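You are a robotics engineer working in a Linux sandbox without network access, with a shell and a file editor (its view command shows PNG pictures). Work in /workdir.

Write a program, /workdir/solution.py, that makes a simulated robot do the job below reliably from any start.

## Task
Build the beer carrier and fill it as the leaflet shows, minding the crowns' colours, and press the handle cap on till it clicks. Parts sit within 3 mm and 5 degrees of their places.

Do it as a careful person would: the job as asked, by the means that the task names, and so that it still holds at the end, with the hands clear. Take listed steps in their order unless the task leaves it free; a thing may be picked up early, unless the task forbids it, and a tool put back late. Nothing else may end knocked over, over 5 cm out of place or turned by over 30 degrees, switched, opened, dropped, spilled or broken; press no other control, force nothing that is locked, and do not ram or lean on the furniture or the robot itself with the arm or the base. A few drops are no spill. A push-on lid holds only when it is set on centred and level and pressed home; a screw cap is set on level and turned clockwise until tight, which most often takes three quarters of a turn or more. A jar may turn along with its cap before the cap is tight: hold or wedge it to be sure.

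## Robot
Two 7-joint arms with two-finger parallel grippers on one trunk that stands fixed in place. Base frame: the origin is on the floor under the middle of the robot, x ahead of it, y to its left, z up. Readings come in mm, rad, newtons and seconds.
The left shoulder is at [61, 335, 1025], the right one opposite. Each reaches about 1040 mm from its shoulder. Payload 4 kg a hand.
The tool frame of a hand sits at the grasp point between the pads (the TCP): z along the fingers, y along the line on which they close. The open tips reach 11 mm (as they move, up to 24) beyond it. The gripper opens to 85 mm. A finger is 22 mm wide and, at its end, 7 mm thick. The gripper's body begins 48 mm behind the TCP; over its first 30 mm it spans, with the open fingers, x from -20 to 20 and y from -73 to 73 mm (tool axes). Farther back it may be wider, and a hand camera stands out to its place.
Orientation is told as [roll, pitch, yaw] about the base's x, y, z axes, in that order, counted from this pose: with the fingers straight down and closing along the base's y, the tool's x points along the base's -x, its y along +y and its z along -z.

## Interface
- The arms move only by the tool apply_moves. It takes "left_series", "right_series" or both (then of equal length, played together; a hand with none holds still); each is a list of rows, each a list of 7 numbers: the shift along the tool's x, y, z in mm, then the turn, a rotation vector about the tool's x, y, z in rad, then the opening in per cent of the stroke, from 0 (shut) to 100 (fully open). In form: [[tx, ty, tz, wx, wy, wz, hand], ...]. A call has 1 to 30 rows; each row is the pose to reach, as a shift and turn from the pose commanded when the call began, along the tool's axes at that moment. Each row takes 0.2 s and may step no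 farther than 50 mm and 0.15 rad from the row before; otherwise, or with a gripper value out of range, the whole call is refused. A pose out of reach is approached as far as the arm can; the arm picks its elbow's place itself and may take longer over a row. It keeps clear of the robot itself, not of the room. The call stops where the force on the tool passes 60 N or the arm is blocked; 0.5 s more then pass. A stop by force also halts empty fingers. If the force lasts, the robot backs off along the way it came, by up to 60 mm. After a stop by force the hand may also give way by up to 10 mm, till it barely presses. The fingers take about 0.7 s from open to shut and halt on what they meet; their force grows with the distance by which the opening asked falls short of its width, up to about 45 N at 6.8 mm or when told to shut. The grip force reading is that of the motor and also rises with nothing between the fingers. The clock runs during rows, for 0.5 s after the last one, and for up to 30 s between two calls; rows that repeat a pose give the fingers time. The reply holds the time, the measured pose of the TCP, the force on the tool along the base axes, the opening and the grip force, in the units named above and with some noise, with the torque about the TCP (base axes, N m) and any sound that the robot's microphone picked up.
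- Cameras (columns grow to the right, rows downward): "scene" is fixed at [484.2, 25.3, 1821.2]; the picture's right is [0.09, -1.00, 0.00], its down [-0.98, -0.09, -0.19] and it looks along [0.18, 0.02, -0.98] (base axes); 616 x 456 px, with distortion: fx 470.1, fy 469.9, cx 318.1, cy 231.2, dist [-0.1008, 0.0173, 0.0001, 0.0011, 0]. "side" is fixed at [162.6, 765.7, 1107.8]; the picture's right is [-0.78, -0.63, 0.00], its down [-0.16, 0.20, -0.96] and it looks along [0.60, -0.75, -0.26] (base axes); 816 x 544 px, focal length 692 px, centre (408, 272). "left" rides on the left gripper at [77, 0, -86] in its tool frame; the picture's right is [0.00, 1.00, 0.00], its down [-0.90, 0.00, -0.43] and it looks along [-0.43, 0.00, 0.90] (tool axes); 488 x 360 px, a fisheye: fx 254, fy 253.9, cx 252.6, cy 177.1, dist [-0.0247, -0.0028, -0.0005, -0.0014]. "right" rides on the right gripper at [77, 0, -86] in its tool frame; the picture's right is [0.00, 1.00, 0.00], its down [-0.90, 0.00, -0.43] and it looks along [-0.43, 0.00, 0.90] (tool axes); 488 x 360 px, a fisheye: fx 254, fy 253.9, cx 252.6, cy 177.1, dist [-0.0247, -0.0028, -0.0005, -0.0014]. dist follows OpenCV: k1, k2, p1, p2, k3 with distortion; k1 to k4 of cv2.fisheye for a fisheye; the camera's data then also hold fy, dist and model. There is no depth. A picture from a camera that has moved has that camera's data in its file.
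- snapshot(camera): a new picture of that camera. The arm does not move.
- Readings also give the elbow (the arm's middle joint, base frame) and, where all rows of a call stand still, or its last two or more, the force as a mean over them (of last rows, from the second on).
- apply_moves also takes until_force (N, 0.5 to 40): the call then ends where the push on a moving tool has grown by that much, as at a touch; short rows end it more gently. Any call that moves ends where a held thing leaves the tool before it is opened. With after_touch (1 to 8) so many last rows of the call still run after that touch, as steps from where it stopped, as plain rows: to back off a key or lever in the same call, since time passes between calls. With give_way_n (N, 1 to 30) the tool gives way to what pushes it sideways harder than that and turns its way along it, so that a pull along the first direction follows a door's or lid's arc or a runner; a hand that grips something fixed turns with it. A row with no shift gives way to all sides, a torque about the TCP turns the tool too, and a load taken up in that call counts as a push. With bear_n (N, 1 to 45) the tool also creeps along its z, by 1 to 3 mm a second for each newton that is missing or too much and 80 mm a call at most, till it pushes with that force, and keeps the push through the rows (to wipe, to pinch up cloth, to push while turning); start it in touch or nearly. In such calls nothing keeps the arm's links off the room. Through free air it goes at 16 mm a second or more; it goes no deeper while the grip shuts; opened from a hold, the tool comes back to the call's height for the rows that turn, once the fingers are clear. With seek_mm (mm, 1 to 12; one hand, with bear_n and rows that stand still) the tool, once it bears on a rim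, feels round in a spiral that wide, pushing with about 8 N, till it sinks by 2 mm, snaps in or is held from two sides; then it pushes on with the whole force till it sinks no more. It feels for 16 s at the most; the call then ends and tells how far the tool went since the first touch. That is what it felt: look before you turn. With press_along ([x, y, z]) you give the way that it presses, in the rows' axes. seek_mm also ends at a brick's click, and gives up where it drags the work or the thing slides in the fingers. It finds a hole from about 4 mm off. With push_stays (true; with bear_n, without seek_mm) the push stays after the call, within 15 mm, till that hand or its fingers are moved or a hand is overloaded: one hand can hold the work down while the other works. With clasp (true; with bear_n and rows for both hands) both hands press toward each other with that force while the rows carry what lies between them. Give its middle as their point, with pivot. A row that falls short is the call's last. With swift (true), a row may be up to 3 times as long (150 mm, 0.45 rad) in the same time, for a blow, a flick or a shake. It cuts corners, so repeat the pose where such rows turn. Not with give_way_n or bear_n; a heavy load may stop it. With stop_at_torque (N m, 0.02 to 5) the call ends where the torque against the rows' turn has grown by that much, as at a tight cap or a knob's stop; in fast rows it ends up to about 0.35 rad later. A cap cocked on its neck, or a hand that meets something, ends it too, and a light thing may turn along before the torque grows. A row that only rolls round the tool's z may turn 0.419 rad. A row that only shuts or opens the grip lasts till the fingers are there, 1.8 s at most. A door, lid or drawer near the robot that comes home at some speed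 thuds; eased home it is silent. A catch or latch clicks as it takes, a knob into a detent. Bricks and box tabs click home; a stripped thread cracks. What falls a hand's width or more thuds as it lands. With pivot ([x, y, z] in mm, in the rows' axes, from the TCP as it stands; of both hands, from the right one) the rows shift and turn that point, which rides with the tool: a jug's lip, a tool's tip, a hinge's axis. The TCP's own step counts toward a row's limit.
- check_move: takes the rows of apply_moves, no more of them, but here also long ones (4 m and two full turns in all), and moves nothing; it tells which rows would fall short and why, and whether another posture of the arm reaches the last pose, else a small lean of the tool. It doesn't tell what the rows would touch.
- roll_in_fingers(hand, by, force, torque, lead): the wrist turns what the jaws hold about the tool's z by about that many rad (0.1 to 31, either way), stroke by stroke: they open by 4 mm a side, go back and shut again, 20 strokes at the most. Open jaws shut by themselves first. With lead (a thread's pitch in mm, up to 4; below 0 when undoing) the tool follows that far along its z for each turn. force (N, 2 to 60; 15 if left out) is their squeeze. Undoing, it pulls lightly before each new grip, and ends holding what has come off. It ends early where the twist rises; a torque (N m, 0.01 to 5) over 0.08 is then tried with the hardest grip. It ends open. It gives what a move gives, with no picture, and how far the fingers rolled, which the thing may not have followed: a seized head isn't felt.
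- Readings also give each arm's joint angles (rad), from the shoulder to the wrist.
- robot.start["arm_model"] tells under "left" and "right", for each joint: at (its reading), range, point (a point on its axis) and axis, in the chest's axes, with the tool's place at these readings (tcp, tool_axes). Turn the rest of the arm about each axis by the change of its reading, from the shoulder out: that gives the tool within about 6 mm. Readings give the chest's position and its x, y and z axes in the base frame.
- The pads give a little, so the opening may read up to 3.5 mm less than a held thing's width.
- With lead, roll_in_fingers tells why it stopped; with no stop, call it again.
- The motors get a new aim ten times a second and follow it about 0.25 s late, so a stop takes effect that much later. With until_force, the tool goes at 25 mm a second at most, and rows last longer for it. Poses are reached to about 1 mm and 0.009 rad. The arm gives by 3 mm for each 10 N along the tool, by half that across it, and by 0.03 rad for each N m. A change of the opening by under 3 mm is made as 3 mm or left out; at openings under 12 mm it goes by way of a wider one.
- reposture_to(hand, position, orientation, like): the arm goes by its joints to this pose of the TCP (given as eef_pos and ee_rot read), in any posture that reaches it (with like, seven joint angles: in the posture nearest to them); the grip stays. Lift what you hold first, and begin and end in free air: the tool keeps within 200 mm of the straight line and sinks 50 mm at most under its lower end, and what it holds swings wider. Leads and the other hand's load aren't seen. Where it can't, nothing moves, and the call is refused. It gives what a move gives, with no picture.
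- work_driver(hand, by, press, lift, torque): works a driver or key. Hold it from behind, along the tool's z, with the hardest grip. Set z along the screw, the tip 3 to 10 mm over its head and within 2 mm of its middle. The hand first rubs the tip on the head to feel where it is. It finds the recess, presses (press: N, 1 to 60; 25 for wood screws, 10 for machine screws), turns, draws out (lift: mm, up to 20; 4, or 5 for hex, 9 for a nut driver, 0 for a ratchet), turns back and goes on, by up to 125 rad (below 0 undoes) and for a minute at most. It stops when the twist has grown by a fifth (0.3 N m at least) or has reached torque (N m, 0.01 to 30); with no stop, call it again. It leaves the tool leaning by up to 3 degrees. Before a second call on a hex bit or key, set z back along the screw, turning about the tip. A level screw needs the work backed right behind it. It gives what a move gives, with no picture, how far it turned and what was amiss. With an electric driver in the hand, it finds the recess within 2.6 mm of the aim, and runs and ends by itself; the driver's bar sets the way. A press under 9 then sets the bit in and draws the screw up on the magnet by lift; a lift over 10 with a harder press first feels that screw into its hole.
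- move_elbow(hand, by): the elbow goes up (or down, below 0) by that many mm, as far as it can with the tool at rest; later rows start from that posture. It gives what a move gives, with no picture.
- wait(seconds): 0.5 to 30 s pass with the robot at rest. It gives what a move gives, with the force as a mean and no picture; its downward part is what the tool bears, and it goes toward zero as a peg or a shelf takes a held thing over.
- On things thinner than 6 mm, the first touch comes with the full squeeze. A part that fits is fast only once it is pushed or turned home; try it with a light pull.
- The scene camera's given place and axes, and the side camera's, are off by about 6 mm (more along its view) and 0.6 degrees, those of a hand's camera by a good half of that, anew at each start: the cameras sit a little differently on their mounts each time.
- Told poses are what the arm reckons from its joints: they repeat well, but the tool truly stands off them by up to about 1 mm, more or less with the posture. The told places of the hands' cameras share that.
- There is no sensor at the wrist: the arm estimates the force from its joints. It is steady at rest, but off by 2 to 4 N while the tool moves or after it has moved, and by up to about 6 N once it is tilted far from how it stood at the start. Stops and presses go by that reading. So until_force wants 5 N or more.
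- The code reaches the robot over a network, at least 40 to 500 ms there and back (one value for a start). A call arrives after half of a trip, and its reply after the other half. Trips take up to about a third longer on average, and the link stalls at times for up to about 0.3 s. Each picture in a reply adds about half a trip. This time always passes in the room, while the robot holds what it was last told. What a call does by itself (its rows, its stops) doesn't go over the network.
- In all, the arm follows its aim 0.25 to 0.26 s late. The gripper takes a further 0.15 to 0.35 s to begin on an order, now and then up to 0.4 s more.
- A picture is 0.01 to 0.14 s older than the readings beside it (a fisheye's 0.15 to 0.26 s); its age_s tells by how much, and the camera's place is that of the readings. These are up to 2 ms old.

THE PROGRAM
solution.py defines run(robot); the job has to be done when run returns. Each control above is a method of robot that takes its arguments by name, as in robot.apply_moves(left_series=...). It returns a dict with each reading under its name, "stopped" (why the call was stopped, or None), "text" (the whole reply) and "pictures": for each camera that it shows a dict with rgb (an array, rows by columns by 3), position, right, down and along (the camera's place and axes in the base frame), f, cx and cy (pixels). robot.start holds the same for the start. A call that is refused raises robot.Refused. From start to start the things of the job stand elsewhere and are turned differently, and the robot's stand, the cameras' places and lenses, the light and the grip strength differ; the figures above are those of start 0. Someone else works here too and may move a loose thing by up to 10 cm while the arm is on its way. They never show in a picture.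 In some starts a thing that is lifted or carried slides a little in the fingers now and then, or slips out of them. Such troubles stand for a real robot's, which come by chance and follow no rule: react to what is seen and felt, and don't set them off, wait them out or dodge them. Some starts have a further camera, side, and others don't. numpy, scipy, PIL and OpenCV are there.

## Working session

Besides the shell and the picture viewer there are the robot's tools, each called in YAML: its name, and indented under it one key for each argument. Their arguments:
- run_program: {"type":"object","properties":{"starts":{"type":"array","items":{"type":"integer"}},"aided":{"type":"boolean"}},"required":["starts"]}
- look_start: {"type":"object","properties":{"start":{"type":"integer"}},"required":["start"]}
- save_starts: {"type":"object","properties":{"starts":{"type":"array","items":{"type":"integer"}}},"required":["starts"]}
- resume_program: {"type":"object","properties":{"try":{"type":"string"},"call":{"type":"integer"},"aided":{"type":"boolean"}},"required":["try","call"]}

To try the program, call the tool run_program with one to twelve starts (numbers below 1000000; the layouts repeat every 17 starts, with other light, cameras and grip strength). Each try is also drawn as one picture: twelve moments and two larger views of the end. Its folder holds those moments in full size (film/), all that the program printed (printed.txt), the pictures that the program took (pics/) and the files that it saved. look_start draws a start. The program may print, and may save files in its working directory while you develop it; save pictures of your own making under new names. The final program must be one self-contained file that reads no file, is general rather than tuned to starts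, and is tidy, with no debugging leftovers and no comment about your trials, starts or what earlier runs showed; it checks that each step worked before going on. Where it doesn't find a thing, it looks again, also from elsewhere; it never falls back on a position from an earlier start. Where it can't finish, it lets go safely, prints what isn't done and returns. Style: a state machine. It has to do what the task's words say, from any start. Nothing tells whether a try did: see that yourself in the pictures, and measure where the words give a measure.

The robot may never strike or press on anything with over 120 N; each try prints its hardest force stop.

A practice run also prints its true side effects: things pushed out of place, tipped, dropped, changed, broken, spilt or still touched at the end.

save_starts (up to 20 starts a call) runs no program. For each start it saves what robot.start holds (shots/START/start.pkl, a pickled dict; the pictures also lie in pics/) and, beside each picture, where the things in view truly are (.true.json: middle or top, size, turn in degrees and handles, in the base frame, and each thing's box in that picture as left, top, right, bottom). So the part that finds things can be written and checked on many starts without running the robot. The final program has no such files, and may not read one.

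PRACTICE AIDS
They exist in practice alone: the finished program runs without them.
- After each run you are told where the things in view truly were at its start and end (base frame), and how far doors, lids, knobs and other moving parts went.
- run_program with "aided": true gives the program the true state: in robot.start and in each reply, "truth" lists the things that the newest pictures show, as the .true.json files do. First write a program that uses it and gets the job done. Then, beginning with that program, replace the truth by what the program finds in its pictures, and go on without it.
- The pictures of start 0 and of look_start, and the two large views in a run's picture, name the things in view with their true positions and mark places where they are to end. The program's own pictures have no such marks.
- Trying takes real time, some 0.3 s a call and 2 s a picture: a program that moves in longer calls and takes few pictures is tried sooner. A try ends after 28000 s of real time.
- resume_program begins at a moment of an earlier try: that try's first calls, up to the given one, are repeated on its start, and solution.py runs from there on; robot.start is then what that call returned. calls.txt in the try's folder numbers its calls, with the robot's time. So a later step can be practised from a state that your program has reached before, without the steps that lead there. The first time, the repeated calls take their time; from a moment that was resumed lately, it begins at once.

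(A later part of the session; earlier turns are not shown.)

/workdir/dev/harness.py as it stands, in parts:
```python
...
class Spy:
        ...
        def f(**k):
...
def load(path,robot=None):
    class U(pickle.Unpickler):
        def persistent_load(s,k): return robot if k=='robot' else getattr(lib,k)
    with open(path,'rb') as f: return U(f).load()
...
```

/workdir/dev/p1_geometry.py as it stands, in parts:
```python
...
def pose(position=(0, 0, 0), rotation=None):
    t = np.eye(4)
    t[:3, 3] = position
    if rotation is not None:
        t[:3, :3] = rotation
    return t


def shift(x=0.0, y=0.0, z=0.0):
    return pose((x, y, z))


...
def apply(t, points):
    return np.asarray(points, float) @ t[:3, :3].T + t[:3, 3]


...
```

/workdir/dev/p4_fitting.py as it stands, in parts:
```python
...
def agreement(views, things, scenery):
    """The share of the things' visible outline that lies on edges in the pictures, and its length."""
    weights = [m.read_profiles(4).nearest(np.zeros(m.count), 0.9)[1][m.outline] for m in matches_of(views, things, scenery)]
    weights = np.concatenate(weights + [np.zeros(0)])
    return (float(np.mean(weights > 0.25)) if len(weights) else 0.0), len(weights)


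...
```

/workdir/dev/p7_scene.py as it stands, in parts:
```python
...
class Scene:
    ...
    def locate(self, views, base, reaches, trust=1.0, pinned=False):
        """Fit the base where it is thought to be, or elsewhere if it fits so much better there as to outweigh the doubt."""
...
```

View /workdir/v/a.png

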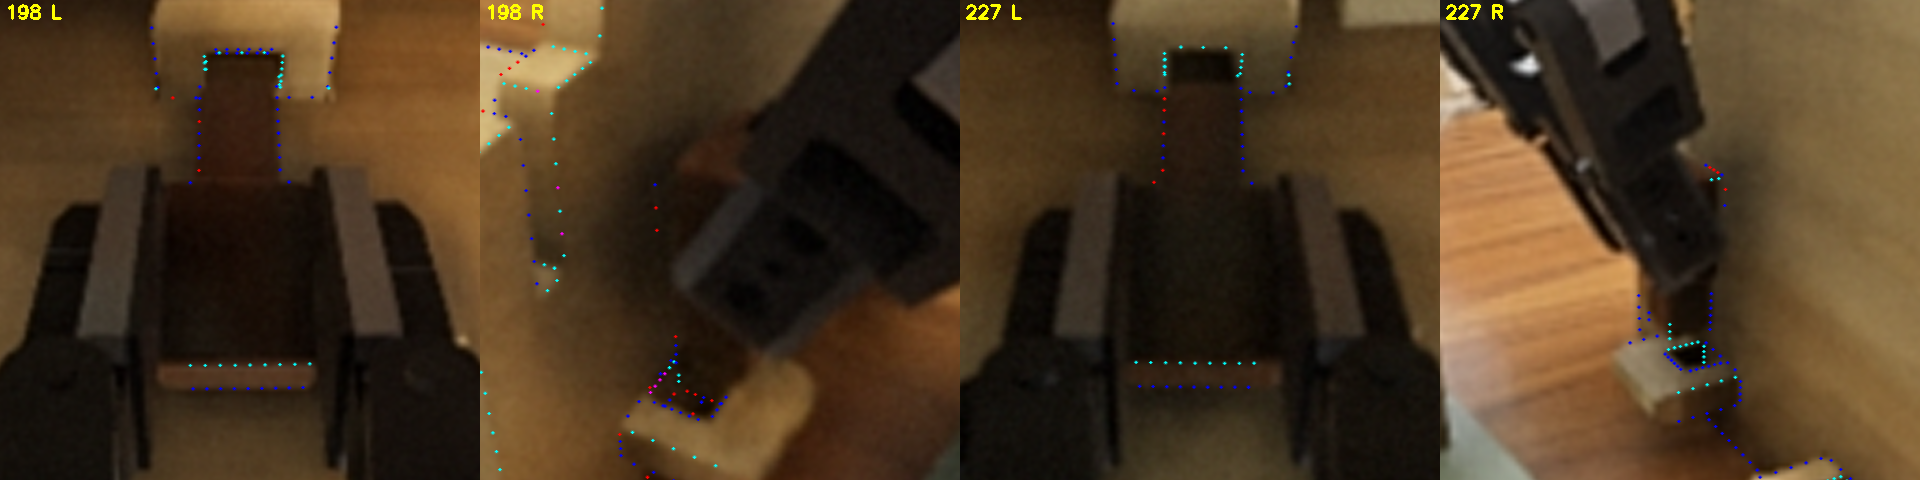

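```bash
cd /workdir; grep -v "TRUTH" runs/012_start26/log.txt | grep -B14 -A3 "does not go down" | cut -c1-190; echo; grep -v "TRUTH" runs/012_start28/log.txt | grep -B9 -A16 "does not go through" | cut -c1-190
```

```text
  #471 repos r t1110 [ 518.  -287.8 1170.1] F [0.1, 0.5, -5.6] M [0.11, -0.04, 0.07] gap 27.2   
  #472 repos r t1114 [ 493.4  -46.3 1030.5] F [-1.1, -0.3, -5.5] M [0.12, -0.19, 0.0] gap 27.2   
== align @472 t1114 red bottle of the far row
  #473 repos l t1115 [539.4 145.7 904.7] F [1.7, 0.6, -1.4] M [-0.2, -0.04, -0.52] gap 85.2   
  FIT 0476_62 floor moved [-0.5 0.3 0.1 | 0.0 0.0 -0.0] 0.91/685 0.89/818 ; bottle moved [2.2 0.2 -1.7 | -0.8 -0.9 -0.2] 0.97/58 0.88/57 cpu 3.4
  err bottle [ 0.3  1.9 -1.1] ; floor [-0.4 -0.4 -0.6]
  #477 apply r t1121 [ 491.5  -47.6 1027.8] F [-1.6, -0.1, -4.8] M [0.1, -0.31, -0.02] gap 27.2 rows 1 [-2.1 -0.7  1.7] {'until_force': 10} 
  #478 apply r t1128 [ 635.   -57.5 1015.5] F [-1.6, 0.6, -5.6] M [-0.09, -0.33, -0.07] gap 27.2 rows 29 [ 59.4 129.4  24.1] {'until_force': 10} 
  FIT 0481_63 floor moved [-0.2 0.2 -0.0 | -0.0 -0.0 0.0] 0.93/642 0.92/961 ; bottle moved [3.8 0.1 -1.4 | -0.3 -1.5 -0.1] 0.89/46 0.78/58 cpu 1.1
  err bottle [-1.1  1.4 -2.8] ; floor [-0.2 -0.5 -0.5]
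  #482 apply r t1133 [ 632.8  -60.1 1013.5] F [-0.1, -0.2, -5.8] M [0.05, -0.03, 0.11] gap 27.2 rows 1 [-3.6 -0.4  1.6] {'until_force': 10} 
== lower @482 t1133 red bottle of the far row
  #483 apply r t1136 [ 632.9  -59.4 1004.4] F [-1.0, -1.0, -2.3] M [0.22, -0.1, 0.04] gap 27.2 rows 30 [-18.6   1.4  72.2] {'until_force': 10} STOP stopped in row 8 (right hand): the force o
  short [ 0.2   0.49 77.11]
PRINT lower: the bottle does not go down into its seat
== back_out @483 t1136 red bottle of the far row
  #484 apply r t1142 [ 493.9  -49.  1025.1] F [-1.2, -0.1, -4.8] M [0.18, -0.31, -0.03] gap 27.2 rows 30 [ -54.5 -125.2  -32.9] {'until_force': 25} 
  #485 apply r t1144 [ 489.7  -48.7 1025. ] F [-1.8, -0.6, -4.8] M [0.22, -0.33, -0.06] gap 27.2 rows 1 [-2.  -4.5 -0.9] {'until_force': 25} 

  #586 apply l t1331 [595.3 263.1 972.3] F [-1.3, 0.7, -0.7] M [0.06, -0.25, -0.07] gap 29.6 rows 30 [118.2   0.4  -0.1] {'until_force': 9} 
  #587 apply l t1336 [595.8 180.  972.6] F [0.0, -0.2, -0.8] M [0.17, 0.08, -0.13] gap 29.6 rows 21 [82.8  0.3 -0.1] {'until_force': 9} 
  short [-0.09 41.74 -0.16]
  #588 repos r t1339 [504.3 -94.7 993.4] F [-1.1, 0.0, -2.5] M [-0.08, -0.39, -0.1] gap 85.1   
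  FIT 0591_81 floor moved [0.4 1.6 -0.5 | 0.0 0.0 0.3] 0.94/325 0.92/873 ; handle moved [-0.7 -0.0 0.5 | -0.0 0.2 0.1] 0.96/51 0.91/132 cpu 3.8
  err floor [-0.4  0.1 -0.9]
  #592 apply l t1345 [594.9 181.2 972.4] F [-0.6, 1.7, 0.5] M [-0.1, -0.09, -0.16] gap 29.6 rows 1 [-0.8  0.2  0. ]  
  #593 apply l t1348 [596.7 157.6 972.5] F [-0.2, 3.4, 1.3] M [0.18, 0.03, -0.06] gap 29.6 rows 11 [42.   0.2 -0.2] {'until_force': 9} STOP stopped in row 10 (left hand): the force on the to
  short [ 0.7  18.51 -0.22]
PRINT thread: the handle does not go through
== back_out @593 t1348 handle
  #594 apply l t1355 [593.8 305.3 973.1] F [-0.5, -1.7, 2.0] M [0.36, -0.15, -0.04] gap 29.6 rows 30 [-149.7   -0.9    0.7] {'until_force': 25} 
  #595 apply l t1359 [593.5 379.6 973.3] F [-1.6, -0.9, -0.1] M [0.26, -0.42, -0.19] gap 29.6 rows 15 [-74.8  -0.4   0.4] {'until_force': 25} 
== align @595 t1359 handle
  #596 repos r t1363 [492.  110.2 966.2] F [-0.5, -0.2, -2.0] M [-0.24, -0.38, -0.02] gap 85.1   
  FIT 0599_82 floor moved [-1.0 -0.3 -0.2 | 0.0 -0.0 -0.1] 0.00/0 0.94/925 ; handle moved [0.2 0.0 -0.3 | 0.0 -0.8 -0.2] 1.00/59 0.97/151 cpu 2.5
  err floor [ 0.6 -0.6 -0.6]
  #600 apply l t1368 [592.5 379.7 973.3] F [-1.4, 0.8, -1.3] M [0.05, -0.25, -0.11] gap 29.6 rows 1 [0.1 0.8 0.4] {'until_force': 10} 
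== thread @600 t1368 handle
  #601 apply l t1375 [593.9 261.5 972.6] F [-1.0, 0.6, 1.1] M [0.02, -0.16, -0.04] gap 29.6 rows 30 [118.2   0.3   1. ] {'until_force': 9} 
  #602 apply l t1380 [594.7 179.1 972.2] F [0.6, -0.4, 0.0] M [0.28, -0.17, 0.12] gap 29.6 rows 21 [82.8  0.2  0.7] {'until_force': 9} 
  short [-0.04 40.15 -0.09]
  #603 repos r t1382 [493.1 -59.9 965.9] F [-3.0, 0.0, -1.4] M [-0.07, -0.28, 0.07] gap 85.1   
  FIT 0606_83 floor moved [0.7 0.1 0.1 | -0.0 0.0 -0.1] 0.92/336 0.94/839 ; handle moved [0.1 0.1 0.2 | -0.0 0.1 -0.0] 1.00/51 0.91/132 cpu 1.1
  err floor [-0.2 -0.7 -0.8]
  #607 apply l t1386 [594.8 179.3 972.4] F [0.1, 0.1, -1.8] M [0.28, -0.21, 0.07] gap 29.6 rows 1 [-0.2 -1.  -0.3]  
```

```bash
cd /workdir/dev; cat > t21.py <<'E'
"""Fetch views: fit the tray, then the part by itself."""
import sys,glob,time,multiprocessing as mp
from harness import *
def one(f):
    sc,views,bases,k=load(f)
    if len(views)>1 or bases[0] not in(sc.rack,sc.mat) or int(f.split('/')[-1][:4])<60: return None
    sc.calibrated=True; v=views[0]; h=min(v.hands,key=lambda h:np.linalg.norm(h.pose[:3,3]-v.told[:3,3])); g=(h.pose@shift(z=50))[:3,3]
    part=min(bases[0].riders,key=lambda p:min(np.linalg.norm((p.pose@s@gr.tool)[:3,3]-g) for s in p.kind.symmetries for gr in p.kind.grips[:1]))
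    sc.fit(views,bases,(3.,7.,16.)); a=agreement(views,[part],sc.things); P=part.pose
    sc.locate(views,part,(3.,7.,16.),1.,True); b=agreement(views,[part],sc.things)
    c=apply(part.pose,part.solid.box.mean(0)); e=min([np.array(x['centre'])-c for x in sc.truth if 'centre' in x],key=np.linalg.norm)
    return part.name,'%.2f/%d'%a+('' if np.linalg.norm((P-part.pose)[:3,3])<1 else '>%.2f %s e%s'%(b[0],np.round((part.pose-P)[:3,3],1),np.round(e,1)))
if __name__=='__main__':
    with mp.Pool(2) as p: R=[r for r in p.map(one,sorted(glob.glob(f'/workdir/runs/{sys.argv[1]}*/fit/*.pkl')),2) if r]
    for n in sorted({r[0] for r in R}): print(n,' '.join(r[1] for r in R if r[0]==n))
E
OMP_NUM_THREADS=1 python t21.py 012
```

```text
bottle 1.00/63 1.00/64 0.97/64 0.98/63 0.97/64 1.00/64 0.98/51 0.96/73 0.95/74 1.00/49 0.98/48 1.00/53
cap 0.08/48 1.00/48
cross divider 1.00/103 0.97/103 0.99/152 1.00/152
end panel 0.99/177 0.99/169 1.00/175 0.98/172 0.99/175 1.00/173 0.98/216 1.00/216
handle 0.88/96 0.86/98
long divider 1.00/100 1.00/138
peg 1.00/30 0.93/30 1.00/30 1.00/24 0.78/40 0.90/40 0.97/30 1.00/30 0.87/38 0.89/38 1.00/30 1.00/30 0.85/40 0.89/38
side rail 0.93/150 0.94/148 0.99/142 0.99/138 0.99/134 0.95/109
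```

```bash
cd /workdir/dev; wc -l p*.py; cat p8_job.py
```

```text
    14 p0_head.py
   150 p1_geometry.py
   255 p2_solids.py
   104 p3_models.py
   263 p4_fitting.py
   414 p5_arms.py
   119 p6_kit.py
   174 p7_scene.py
   582 p8_job.py
    39 pfit.py
  2114 total
# ----------------------------------------------------------------------------
# The job as a state machine
# ----------------------------------------------------------------------------

Plan = collections.namedtuple("Plan", "cost arm part grip step margin")
MOST_TRIES, LEEWAY = 8, 3.2


class State(enum.Enum):
    """Each state is carried out by the job's method of that name, which returns the next state."""

    SURVEY = "survey"
    SET_FLOOR = "set_floor"
    CALIBRATE = "calibrate"
    READ_CROWNS = "read_crowns"
    CHOOSE = "choose"
    FETCH = "fetch"
    CARRY = "carry"
    ALIGN = "align"
    SLIDE_ON = "slide_on"
    LOWER = "lower"
    THREAD = "thread"
    PRESS_CAP = "press_cap"
    PUSH_CAP = "push_cap"
    RELEASE = "release"
    CHECK = "check"
    REGRIP = "regrip"
    BACK_OUT = "back_out"
    SEARCH = "search"
    FINISH = "finish"
    INSPECT = "inspect"
    GIVE_UP = "give_up"
    END = "end"


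class Job:
    def __init__(self, robot):
        self.rig = Rig(robot)
        self.scene = Scene(self.rig)
        self.steps = leaflet_steps()
        self.state = State.SURVEY
        self.plan = self.pressing = self.lost = None
        self.origin = self.grip = self.felt = None
        self.proofs = []
        self.crowns_read = False
        self.tries = 0

    def run(self):
        while self.state is not State.END:
            self.advance()

    def advance(self):
        try:
            self.state = getattr(self, self.state.value)()
        except Trouble as trouble:
            self.state = self.recover(trouble)

    def recover(self, trouble):
        following = self.resume()
        if isinstance(trouble, Slipped) or self.state in (State.FINISH, State.PRESS_CAP, State.PUSH_CAP, State.INSPECT):
            following = State.GIVE_UP
        elif isinstance(trouble, Lost) and trouble.thing.anchor not in (arm.hand for arm in self.rig.arms):
            self.lost, following = trouble.thing, State.SEARCH
        elif self.state in (State.SURVEY, State.SET_FLOOR, State.SEARCH, State.CHECK, State.REGRIP):
            following = self.state
        elif self.state in (State.ALIGN, State.SLIDE_ON, State.LOWER, State.THREAD):
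            following = State.BACK_OUT
        return self.note(trouble, following)

    def note(self, remark, following):
        print(f"{self.state.value}: {remark}")
        self.tries += 1
        return following if self.tries < MOST_TRIES else State.GIVE_UP

    def resume(self):
        """The state with which the job goes on."""
        if not self.scene.calibrated:
            return State.CALIBRATE
        if not self.crowns_read:
            return State.READ_CROWNS
        return State.CARRY if self.plan and self.arm.held is self.part and self.step.part is None else State.CHOOSE

    # -- getting about --

    def bring(self, arm, ways, gap=None, spare=(), margin=2.0):
        """Take the arm to the beginning of the best way, the other arm making room if need be."""
        best = next(arm.options(ways, gap, spare, margin, alone=True), None)
        if best is None:
            raise NoWay(f"the {arm.name} arm can't get there")
        try:
            arm.travel([ways[best[1]]], gap, spare, margin, thorough=False)
            return best[1]
        except NoWay:
            if not self.busy(arm.other):
                self.park(arm.other)
            return arm.travel(ways, gap, spare, margin)

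    def busy(self, arm):
        """Whether the arm holds a part in its seat."""
        return any(step.part is arm.held is not None and not step.aside for step in self.steps)

    def park(self, arm):
        self.stop_pressing(arm)
        slants = [arm.tool] if arm.held else [hand_pose((0, 0, 0), *slant) for slant in ((0, 20), (90, 0), (-90, 0), (180, -10))]
        arm.travel([(cost, [pose((x, arm.side * y, 1100), slant[:3, :3])])
                    for cost, x, y in ((0, 370, 430), (1, 470, 470), (1, 560, 500)) for slant in slants], margin=12)

    def viewpoints(self, target, distance, azimuth, tilt):
        return [(abs(aside) / 25 + abs(slant) / 25 + further / 100,
                 [looking(target, distance + further, azimuth + aside, min(tilt + slant, 85))])
                for aside in (0, -15, 15, -30, 30) for slant in (0, -15, 15) for further in (0, 50, 110)]

    def look(self, arm, target, distance, azimuth, tilt):
        self.stop_pressing(arm)
        self.bring(arm, self.viewpoints(target, distance, azimuth, tilt), margin=12)
        return self.rig.view(arm)

    def press_floor(self, arm):
        """Hold the floor down with the shut fingertips."""
        if self.pressing is None:
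            floor = self.scene.floor
            arm.open_to(0)
            touches = [(abs(tilt - 55) / 30 + abs(azimuth) / 40,
                        floor.pose @ hand_pose((-10, 0, FLOOR_TOP + tip_reach(90 - tilt)), azimuth, tilt))
                       for tilt in (55, 65, 45) for azimuth in (0, 15, -15)]
            ways = [(cost, [shift(z=25) @ touch, shift(z=3) @ touch]) for cost, touch in touches]
            above = ways[arm.travel(ways, spare=[floor])][1][0]
            self.scene.follow([self.rig.view(arm)], floor)
            self.pressing = arm
            arm.line(shift(z=-19) @ above, until_force=15)
            arm.line(shift(z=-30) @ above, step=2)
            if arm.tool[2, 3] < above[2, 3] - 28:
                raise Lost(floor)

    def stop_pressing(self, arm):
        if self.pressing is arm:
            self.pressing = None
            arm.line(shift(z=30) @ arm.aim)

    # -- finding the kit --

    def overview(self, arm):
        """A picture from well above everything, from another place at each try."""
        self.stop_pressing(arm)
        again = self.tries % 3
        place = (480 - 25 * again, arm.side * (190 + 45 * again), 1045 + 25 * again)
        self.bring(arm, [(0, [hand_pose(place, -8 * again * arm.side, 42)])], margin=10)
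        return self.rig.view(arm)

    def survey(self):
        scene = self.scene
        left, right = [self.overview(arm) for arm in self.rig.arms]
        for view in (left, right):
            view.mount.read_fingers(view)
            view.pose = view.mounted
        for base, views, yaws, corners in (
                (scene.rack, [left], range(-16, 17, 4), ((580, 220), (840, 460))),
                (scene.mat, [right], range(-16, 17, 4), ((580, -400), (840, -160))),
                (scene.floor, [left, right], range(-45, 46, 5), ((560, -100), (820, 160)))):
            if not any(scene.find(view, base, [upright((0, 0, TABLE_Z), yaw) for yaw in yaws], corners) for view in views):
                raise Trouble(f"the {base.name} is not in sight")
        scene.settle([left], [scene.rack])
        scene.settle([right], [scene.mat])
        scene.calibrate([left, right], scene.rack.family + scene.mat.family)
        self.rig.things = [scene.table, scene.leaflet] + scene.things
        return State.SET_FLOOR

    def search(self):
        """Look for a thing that somebody has moved."""
        scene, thing = self.scene, self.lost
        middle = thing.pose[:2, 3]
        stances = [shift(z=thing.pose[2, 3]) @ turn("z", yaw) @ pose(rotation=thing.pose[:3, :3]) for yaw in range(-45, 46, 5)]
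        for arm in sorted(self.rig.arms, key=lambda arm: -arm.side * middle[1]):
            if arm.held is None and scene.find(self.overview(arm), thing, stances, (middle - 125, middle + 125)):
                break
        else:
            raise Trouble(f"the {thing.name} is not in sight")
        astray = offset(self.bench(), scene.floor.pose)
        if not scene.floor.riders and (np.linalg.norm(astray[:2]) > 6 or abs(astray[5]) > 0.06):
            return State.SET_FLOOR
        return self.resume()

    def bench(self):
        """Where both arms reach the carrier best: between rack and mat, level with their near parts."""
        left, right = apply(self.scene.rack.pose, (-100, -135, 0)), apply(self.scene.mat.pose, (-104, 135, 0))
        return shift(right[0], (left[1] + right[1]) / 2 - 5, TABLE_Z)

    def set_floor(self):
        floor, bench = self.scene.floor, self.bench()
        ways = [(grip.cost, [floor.pose @ end @ grip.tool @ shift(z=-55), floor.pose @ end @ grip.tool, bench @ end @ grip.tool,
                             bench @ end @ grip.tool @ shift(z=-55)]) for end in HALF_TURNS for grip in FLOORS.grips]
        for arm in self.rig.arms:
            if arm.held is not None:
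                self.park(arm)
        choices = [(best[0], best[1], arm) for arm in self.rig.arms if arm.held is None
                   for best in itertools.islice(arm.options(ways, 50, [floor], 3.0, alone=True), 1)]
        if not choices:
            raise NoWay("no tenon of the floor can be gripped")
        _, index, arm = min(choices, key=lambda choice: choice[0])
        grip = inverse(floor.pose) @ ways[index][1][1]
        arm.open_to(50)
        self.bring(arm, [ways[index]], spare=[floor])
        self.scene.follow([self.rig.view(arm)], floor)
        self.close_on(arm, floor.pose @ grip, 30)
        arm.line(bench @ grip, step=8, until_force=25)
        floor.put(level(arm.tool @ inverse(grip), bench))
        arm.open_to(50)
        arm.line(arm.aim @ shift(z=-55))
        self.scene.follow([self.rig.view(arm)], floor)
        return self.resume()

    def calibrate(self):
        scene, views = self.scene, []
        middle = apply(scene.floor.pose, (20, 0, FLOOR_TOP))
        for arm, tray in ((self.rig.right, scene.mat), (self.rig.left, scene.rack)):
            arm.open_to(85)
            for target, distance, azimuth, tilt in (
                    (middle, 230, 90 * arm.side, -25), (middle, 250, 50 * arm.side, 35), (middle, 220, 0, 72),
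                    (middle, 240, -60 * arm.side, 50), ((middle + 2 * tray.pose[:3, 3]) / 3 + (30, 0, 30), 400, 0, 45)):
                views.append(self.look(arm, target, distance, azimuth, tilt))
                arm.mount.read_fingers(views[-1])
                before = scene.floor.pose
                scene.follow(views[-1:], scene.floor)
                if len(views) > 1 and np.linalg.norm((scene.floor.pose - before)[:3, 3]) > 12:
                    raise Lost(scene.floor)
                for view in views[:-1]:
                    view.pose = scene.floor.pose @ inverse(before) @ view.pose
                scene.calibrate(views, [scene.floor])
        scene.adopt(views)
        self.tries = 0
        return State.READ_CROWNS

    def read_crowns(self):
        scene, views = self.scene, []
        bottles = [part for part in scene.parts if part.kind is BOTTLES]
        for azimuth, tilt in ((-30, 35), (0, 50), (30, 35), (-70, 20)):
            views.append(self.look(self.rig.right, apply(scene.mat.pose, (64, 0, 170)), 260, azimuth, tilt))
            scene.follow(views[-1:], scene.mat)
            for bottle in bottles:
                bottle.colour = scene.crown_colour(views, bottle)
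            if collections.Counter(bottle.colour for bottle in bottles) == {"yellow": 2, "black": 2, "red": 2}:
                self.crowns_read = True
                return State.CHOOSE
        raise Trouble("the crowns' colours are not clear")

    # -- one part after the other --

    @property
    def arm(self):
        return self.plan.arm

    @property
    def part(self):
        return self.plan.part

    @property
    def step(self):
        return self.plan.step

    def ways_in(self, step, hold):
        """The hand's ways to the step's seat and back out, one for each symmetry of the part."""
        ways = []
        for symmetry in step.kind.symmetries:
            poses = [self.scene.floor.pose @ place @ symmetry @ inverse(hold) for place in step.way]
            ways.append((0, poses + [poses[-1] @ shift(z=-45)]))
        return ways

    def ways_from(self, part, grip):
        """The hand's ways to the part and up with it, one for each of its symmetries."""
        grasps = [part.pose @ symmetry @ grip.tool for symmetry in part.kind.symmetries]
        return [(0, [grasp @ shift(z=-50), grasp, shift(z=part.kind.lift) @ grasp]) for grasp in grasps]

    def plan_for(self, step, parts, margin):
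        """The best arm, part and grip that serve both for taking the part and for putting it in."""
        plans = []
        for arm, grip in itertools.product([arm for arm in self.rig.arms if arm.name in step.hands], step.kind.grips):
            gap = grip.width + step.kind.slack
            for part in parts:
                for cost, _, posture in itertools.islice(arm.options(self.ways_from(part, grip), gap, [part], margin, True), 1):
                    rest = arm.options(self.ways_in(step, inverse(grip.tool)), gap, [part], margin, True, posture)
                    plans += [Plan(grip.cost + cost + more, arm, part, grip, step, margin)
                              for more, _, _ in itertools.islice(rest, 1)]
        return min(plans, key=lambda plan: plan.cost, default=None)

    def plan_regrip(self, step, parts, margin):
        """A plan that stands a part on the table behind the carrier, from where it can be taken as the step needs."""
        for y, yaw in itertools.product((0, -35, 35), (90, 65, 115)):
            stop = Step(f"{step.name}, stood on the table", step.kind, ("left", "right"), upright((140, y, 0), yaw),
                        shift(z=35), looks=())
            stand_in = Part(step.kind, None, self.scene.floor.pose @ stop.seat)
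            plan = self.plan_for(step, [stand_in], margin) and self.plan_for(stop, parts, margin)
            if plan:
                return plan
        return None

    def hemmed_in(self, part):
        """Whether the right hand can't take the part with the grip that puts it in."""
        grip = part.kind.grips[0]
        return not any(self.rig.right.options(self.ways_from(part, grip), grip.width + part.kind.slack, [part], 2.5, True))

    def choose(self):
        step = next((step for step in self.steps if step.part is None), None)
        if step is None:
            return State.FINISH
        used = [each.part for each in self.steps]
        parts = [step.source.part] if step.source else [
            part for part in self.scene.parts if part.kind is step.kind and part.colour == step.colour and part not in used]
        if step.aside:
            parts = [part for part in parts if self.hemmed_in(part)] or parts
        for margin in (2.5, 0.5, -1.0):
            self.plan = self.plan_for(step, parts, margin) or step.kind is PEGS and self.plan_regrip(step, parts, margin)
            if self.plan:
                return State.FETCH
        raise NoWay(f"there is no way to fit the {step.name}")

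    def close_on(self, arm, grasp, width):
        """Go in round a thing and shut the fingers on it."""
        if not arm.line(grasp @ shift(z=-40), grasp, step=6, until_force=12):
            arm.line(arm.aim @ shift(z=-40))
            raise Trouble("the fingers met something on their way in")
        gap = arm.gap
        arm.open_to(0)
        if abs(arm.gap - width) > 3.5:
            arm.open_to(gap)
            arm.line(arm.aim @ shift(z=-40))
            raise Trouble("the fingers did not shut on what they should")

    def take(self, grasp):
        arm, part = self.arm, self.part
        self.close_on(arm, grasp, self.plan.grip.width)
        slide = offset(arm.tool, grasp) * (1, 0, 1, 0, 1, 0)
        part.rest_on(arm.hand, nudge(slide) @ inverse(self.grip), IN_HAND, self.grip)
        part.pose, arm.held, arm.width = part.expected, part, arm.gap

    def fetch(self):
        arm, part, grip = self.arm, self.part, self.plan.grip
        self.stop_pressing(arm)
        arm.open_to(grip.width + part.kind.slack)
        part.relabel(part.kind.symmetries[self.bring(arm, self.ways_from(part, grip), None, [part], self.plan.margin - 0.5)])
        view = self.rig.view(arm)
        self.scene.follow([view], part.anchor or part)
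        if self.scene.match([view], [part]) < 0.3:
            raise Lost(part)
        self.origin, self.grip = part.pose, grip.tool
        self.take(view.mounted @ inverse(view.pose) @ part.pose @ grip.tool)
        if not arm.line(shift(z=part.kind.lift) @ arm.aim, step=8, until_force=30):
            raise Trouble(f"the {part.name} does not come up")
        return State.CARRY

    def carry(self):
        index = self.bring(self.arm, self.ways_in(self.step, self.part.seat), margin=self.plan.margin - 1 - self.tries)
        self.part.relabel(inverse(self.part.kind.symmetries[index]))
        return State.ALIGN

    def hand_at(self, place):
        """The hand's pose that puts its part at a place in the floor's frame."""
        return self.scene.floor.pose @ place @ inverse(self.part.seat)

    def post_helper(self, target=None):
        """Bring the other hand to where it holds the floor, or where it sees the part and its seat."""
        helper, kind, floor = self.arm.other, self.step.kind, self.scene.floor
        if kind is PANELS:
            self.press_floor(helper)
        elif helper.held is None:
            self.stop_pressing(helper)
            helper.open_to(85)
            x, y, z = self.step.seat[:3, 3]
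            middle, distance, azimuth, tilt = {
                "peg": ((x, y, 30), 190, 28 * np.sign(-y), 75), "bottle": ((x, y / 2, 140), 290, -30, 80),
                "handle": ((0, 90, HANDLE_Z), 190, 20, 70),
                "cross divider": ((0, y, 110), 240, 42, 70)}.get(kind.name, ((0, 0, 100), 240, 15, 75))
            azimuth += heading(floor.pose) + (0, -20, 20)[self.tries % 3]
            with contextlib.suppress(NoWay):
                helper.travel(self.viewpoints(apply(floor.pose, target or middle), distance, azimuth, tilt), margin=15)

    def watch(self):
        """Bring the carrier and the held part up to date from both hands' pictures."""
        views = [self.rig.view(arm) for arm in self.rig.arms]
        self.part.hints = self.part.slips()
        self.scene.follow(views, *self.in_sight(), trust=0.5 if self.tries else 1.0)

    def in_sight(self):
        return [self.part] if self.step.aside else [self.scene.floor, self.part]

    def approach(self, place):
        goal = self.hand_at(place)
        if not np.allclose(goal, self.arm.aim, atol=0.002) and not self.arm.line(goal, step=5, until_force=10):
            raise Trouble(f"the {self.part.name} met something on its way")

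    def align(self):
        looks = (0,) * bool(self.tries) + self.step.looks
        for index, place in enumerate(self.step.way[:-1]):
            if index:
                self.approach(place)
            if index in looks:
                if index == looks[0]:
                    self.post_helper()
                self.watch()
                self.approach(place)
        if self.step.aside:
            return State.LOWER
        return {"end panel": State.SLIDE_ON, "handle": State.THREAD, "cap": State.PRESS_CAP}.get(self.part.name, State.LOWER)

    def short_of_seat(self):
        return apply(inverse(self.scene.floor.pose), self.part.pose[:3, 3]) - self.step.seat[:3, 3]

    def touch_down(self, place, step):
        """Lower the part to a place, and further if it has not met anything by then; tells how high it stays."""
        for depth in (3.5, 8, 14, 22):
            went = self.arm.line(self.hand_at(shift(z=-depth) @ place), step=step, until_force=10)
            height = self.short_of_seat()[2]
            if not went or height > 1.5 - depth:
                return height
        raise Trouble(f"the {self.part.name} meets nothing to stand on")

    def slide_on(self):
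        arm, seat = self.arm, self.step.seat
        outward = np.sign(seat[1, 3])
        height = self.touch_down(shift(y=42 * outward) @ seat, 1.2)
        self.part.put(shift(z=-height) @ self.part.pose)
        if abs(height) > 2.5:
            raise Trouble("the end panel does not meet the table where it should")
        arm.line(self.hand_at(shift(0, 41 * outward, 0.2) @ seat))
        arm.line(self.hand_at(shift(0, -8 * outward, 0.2) @ seat), step=2.5, until_force=10)
        if self.short_of_seat()[1] * outward > 0:
            raise Trouble("the end panel does not slide home")
        arm.line(self.hand_at(shift(0, -1.5 * outward, 0.2) @ seat), step=2)
        return State.RELEASE

    def lower(self):
        if self.touch_down(self.step.seat, 2.5) > (30 if self.step.aside else self.step.kind.engaged):
            raise Trouble(f"the {self.part.name} does not go down into its seat")
        if self.step.aside:
            self.arm.line(shift(z=(self.arm.tool - self.arm.aim)[2, 3]) @ self.arm.aim)
        return State.RELEASE

    def thread(self):
        arm, seat = self.arm, self.step.seat
        for out in (42, 0):
            arm.line(self.hand_at(shift(y=out) @ seat), step=4, until_force=9)
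            if self.short_of_seat()[1] > out + 2.5:
                raise Trouble("the handle does not go through")
            if out:
                self.post_helper((0, -80, HANDLE_Z))
                self.watch()
                arm.line(self.hand_at(shift(y=out) @ seat))
        self.step.part, self.tries = self.part, 0
        return State.CHOOSE

    def squeeze(self, overtravel):
        """Press towards the handle bit by bit till the cap snaps; tells whether it did.

        The hand on the knob makes up for its own give, and so keeps the handle still."""
        arm, backer, snaps = self.arm, self.arm.other, self.rig.snaps
        inward, held_at = self.scene.floor.pose[:3, 1], backer.tool[:3, 3]
        home = (self.hand_at(self.step.seat))[:3, 3]
        arm.line(self.hand_at(shift(y=-3) @ self.step.seat), step=1.5, until_force=8)
        for _ in range(30):
            if self.rig.snaps > snaps or abs(arm.force @ inward) > 50 or (arm.tool[:3, 3] - home) @ inward > overtravel:
                break
            give = (backer.tool[:3, 3] - held_at) @ inward
            self.rig.together({arm: shift(*2.5 * inward) @ arm.aim, backer: shift(*-(give + 0.8) * inward) @ backer.aim})
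        self.rig.together({each: shift(*((each.tool - each.aim)[:3, 3] @ inward) * inward) @ each.aim for each in self.rig.arms})
        return self.rig.snaps > snaps

    def press_cap(self):
        if self.squeeze(5.5):
            return State.RELEASE
        return self.note("the cap has not clicked", State.PUSH_CAP)

    def push_cap(self):
        """The grip was too weak for the cap: push it home with the shut fingertips."""
        arm, cap = self.arm, self.part
        arm.held = None
        arm.open_to(self.plan.grip.width + cap.kind.slack)
        arm.line(arm.aim @ shift(z=-35), step=8)
        arm.open_to(0)
        cap.seat = shift(z=tip_reach(0) + 11.5 + cap.solid.box[1, 2]) @ pose(rotation=cap.seat[:3, :3])
        arm.line(self.hand_at(shift(y=-10) @ self.step.seat), step=2, until_force=8)
        snapped = self.squeeze(6.0)
        arm.line(arm.aim @ shift(z=-25), step=8)
        cap.rest_on(self.scene.floor, self.step.seat, FITTED).put(self.scene.floor.pose @ self.step.seat)
        self.felt, self.proofs = cap.pose, []
        if not snapped:
            raise Trouble("the cap does not click")
        return State.CHECK

    def let_go(self, arm, seat):
        """Open the hand and draw it back; its part is taken to be at a seat in the floor's frame."""
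        part, arm.held = arm.held, None
        part.rest_on(self.scene.floor, seat, FITTED).put(self.scene.floor.pose @ seat)
        arm.open_to(arm.width + part.kind.slack)
        arm.line(arm.aim @ shift(z=-45), step=8)

    def release(self):
        self.grip, self.felt, self.proofs = self.part.pivot, self.part.pose, []
        self.let_go(self.arm, self.step.seat)
        return State.CHECK

    def check(self):
        """Measure the part by itself against the carrier; before it counts as amiss, look from a second place."""
        scene, part, step = self.scene, self.part, self.step
        if self.proofs:
            self.post_helper()
        self.proofs += [self.rig.view(arm) for arm in self.rig.arms]
        seat = scene.floor.pose @ step.seat
        part.rest_on(None, seat, STANDING if step.aside else part.kind.play).put(seat)
        part.hints = [self.felt]
        try:
            scene.follow(self.proofs, *self.in_sight())
        except Lost:
            if len(self.proofs) > 4:
                raise
            return self.note(f"the {step.name} does not show in its place", State.CHECK)
        short = step.shortfall(inverse(scene.floor.pose) @ part.pose)
        if short > LEEWAY:
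            return self.note(f"the {step.name} is {short:.1f} mm short of its seat", State.REGRIP if len(self.proofs) > 2 else State.CHECK)
        if step.aside:
            part.rest_on(None, level(part.pose, seat), STANDING)
        else:
            part.rest_on(scene.floor, step.seat, STANDING if part.kind is BOTTLES else FITTED)
        step.part, self.tries = part, 0
        return State.CHOOSE

    def regrip(self):
        """Take hold of the part again where it is, to put it in anew."""
        self.take(self.part.pose @ self.grip)
        return State.BACK_OUT

    def back_out(self):
        """Take the part back along its way, to try again."""
        way = [self.hand_at(place) for place in self.step.way]
        gaps = [min(np.linalg.norm((t - self.arm.aim)[:3, 3]) for t in [a] + stations([a, b], 1.0)) for a, b in zip(way, way[1:])]
        self.arm.line(*way[int(np.argmin(gaps))::-1], step=5, until_force=25)
        return State.ALIGN

    def finish(self):
        """Let go of the handle, with its knob against the end panel."""
        for arm, step in itertools.product(self.rig.arms, self.steps):
            if arm.held is step.part and not step.aside:
                arm.line(self.scene.floor.pose @ step.seat @ inverse(step.part.seat), step=1.0, until_force=10)
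                self.let_go(arm, step.seat)
        return State.INSPECT

    def inspect(self):
        """Look the carrier over from both sides, and take the hands away."""
        scene = self.scene
        for arm in self.rig.arms:
            arm.open_to(85)
        views = [self.look(arm, apply(scene.floor.pose, (0, 40 * arm.side, 140)), 330, -28 * arm.side, 62) for arm in self.rig.arms]
        scene.follow(views, scene.floor)
        for step in self.steps:
            share, count = agreement(views, [step.part], scene.things)
            if count > 20 and share < 0.35 and not step.aside:
                print(f"The {step.name} does not show in its place.")
        for arm in self.rig.arms:
            self.park(arm)
        return State.END

    def give_up(self):
        """Set down what the hands hold, take them clear and tell what is not done."""
        for arm in self.rig.arms:
            with contextlib.suppress(Trouble, self.rig.robot.Refused):
                if self.busy(arm):
                    self.let_go(arm, inverse(self.scene.floor.pose) @ arm.held.pose)
                elif arm.held is not None:
                    self.put_back(arm)
                self.park(arm)
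        print("Not done:", ", ".join(step.name for step in self.steps if step.part is None and not step.aside) or "the last look")
        return State.END

    def put_back(self, arm):
        """Lower the held part to where it was taken from."""
        part = arm.held
        grasps = [self.origin @ symmetry @ inverse(part.seat) for symmetry in part.kind.symmetries]
        index = self.bring(arm, [(0, [shift(z=part.kind.lift + 20) @ grasp, grasp]) for grasp in grasps], margin=-3)
        arm.line(grasps[index], step=3, until_force=8)
        self.let_go(arm, inverse(self.scene.floor.pose) @ part.pose)


def run(robot):
    Job(robot).run()
```

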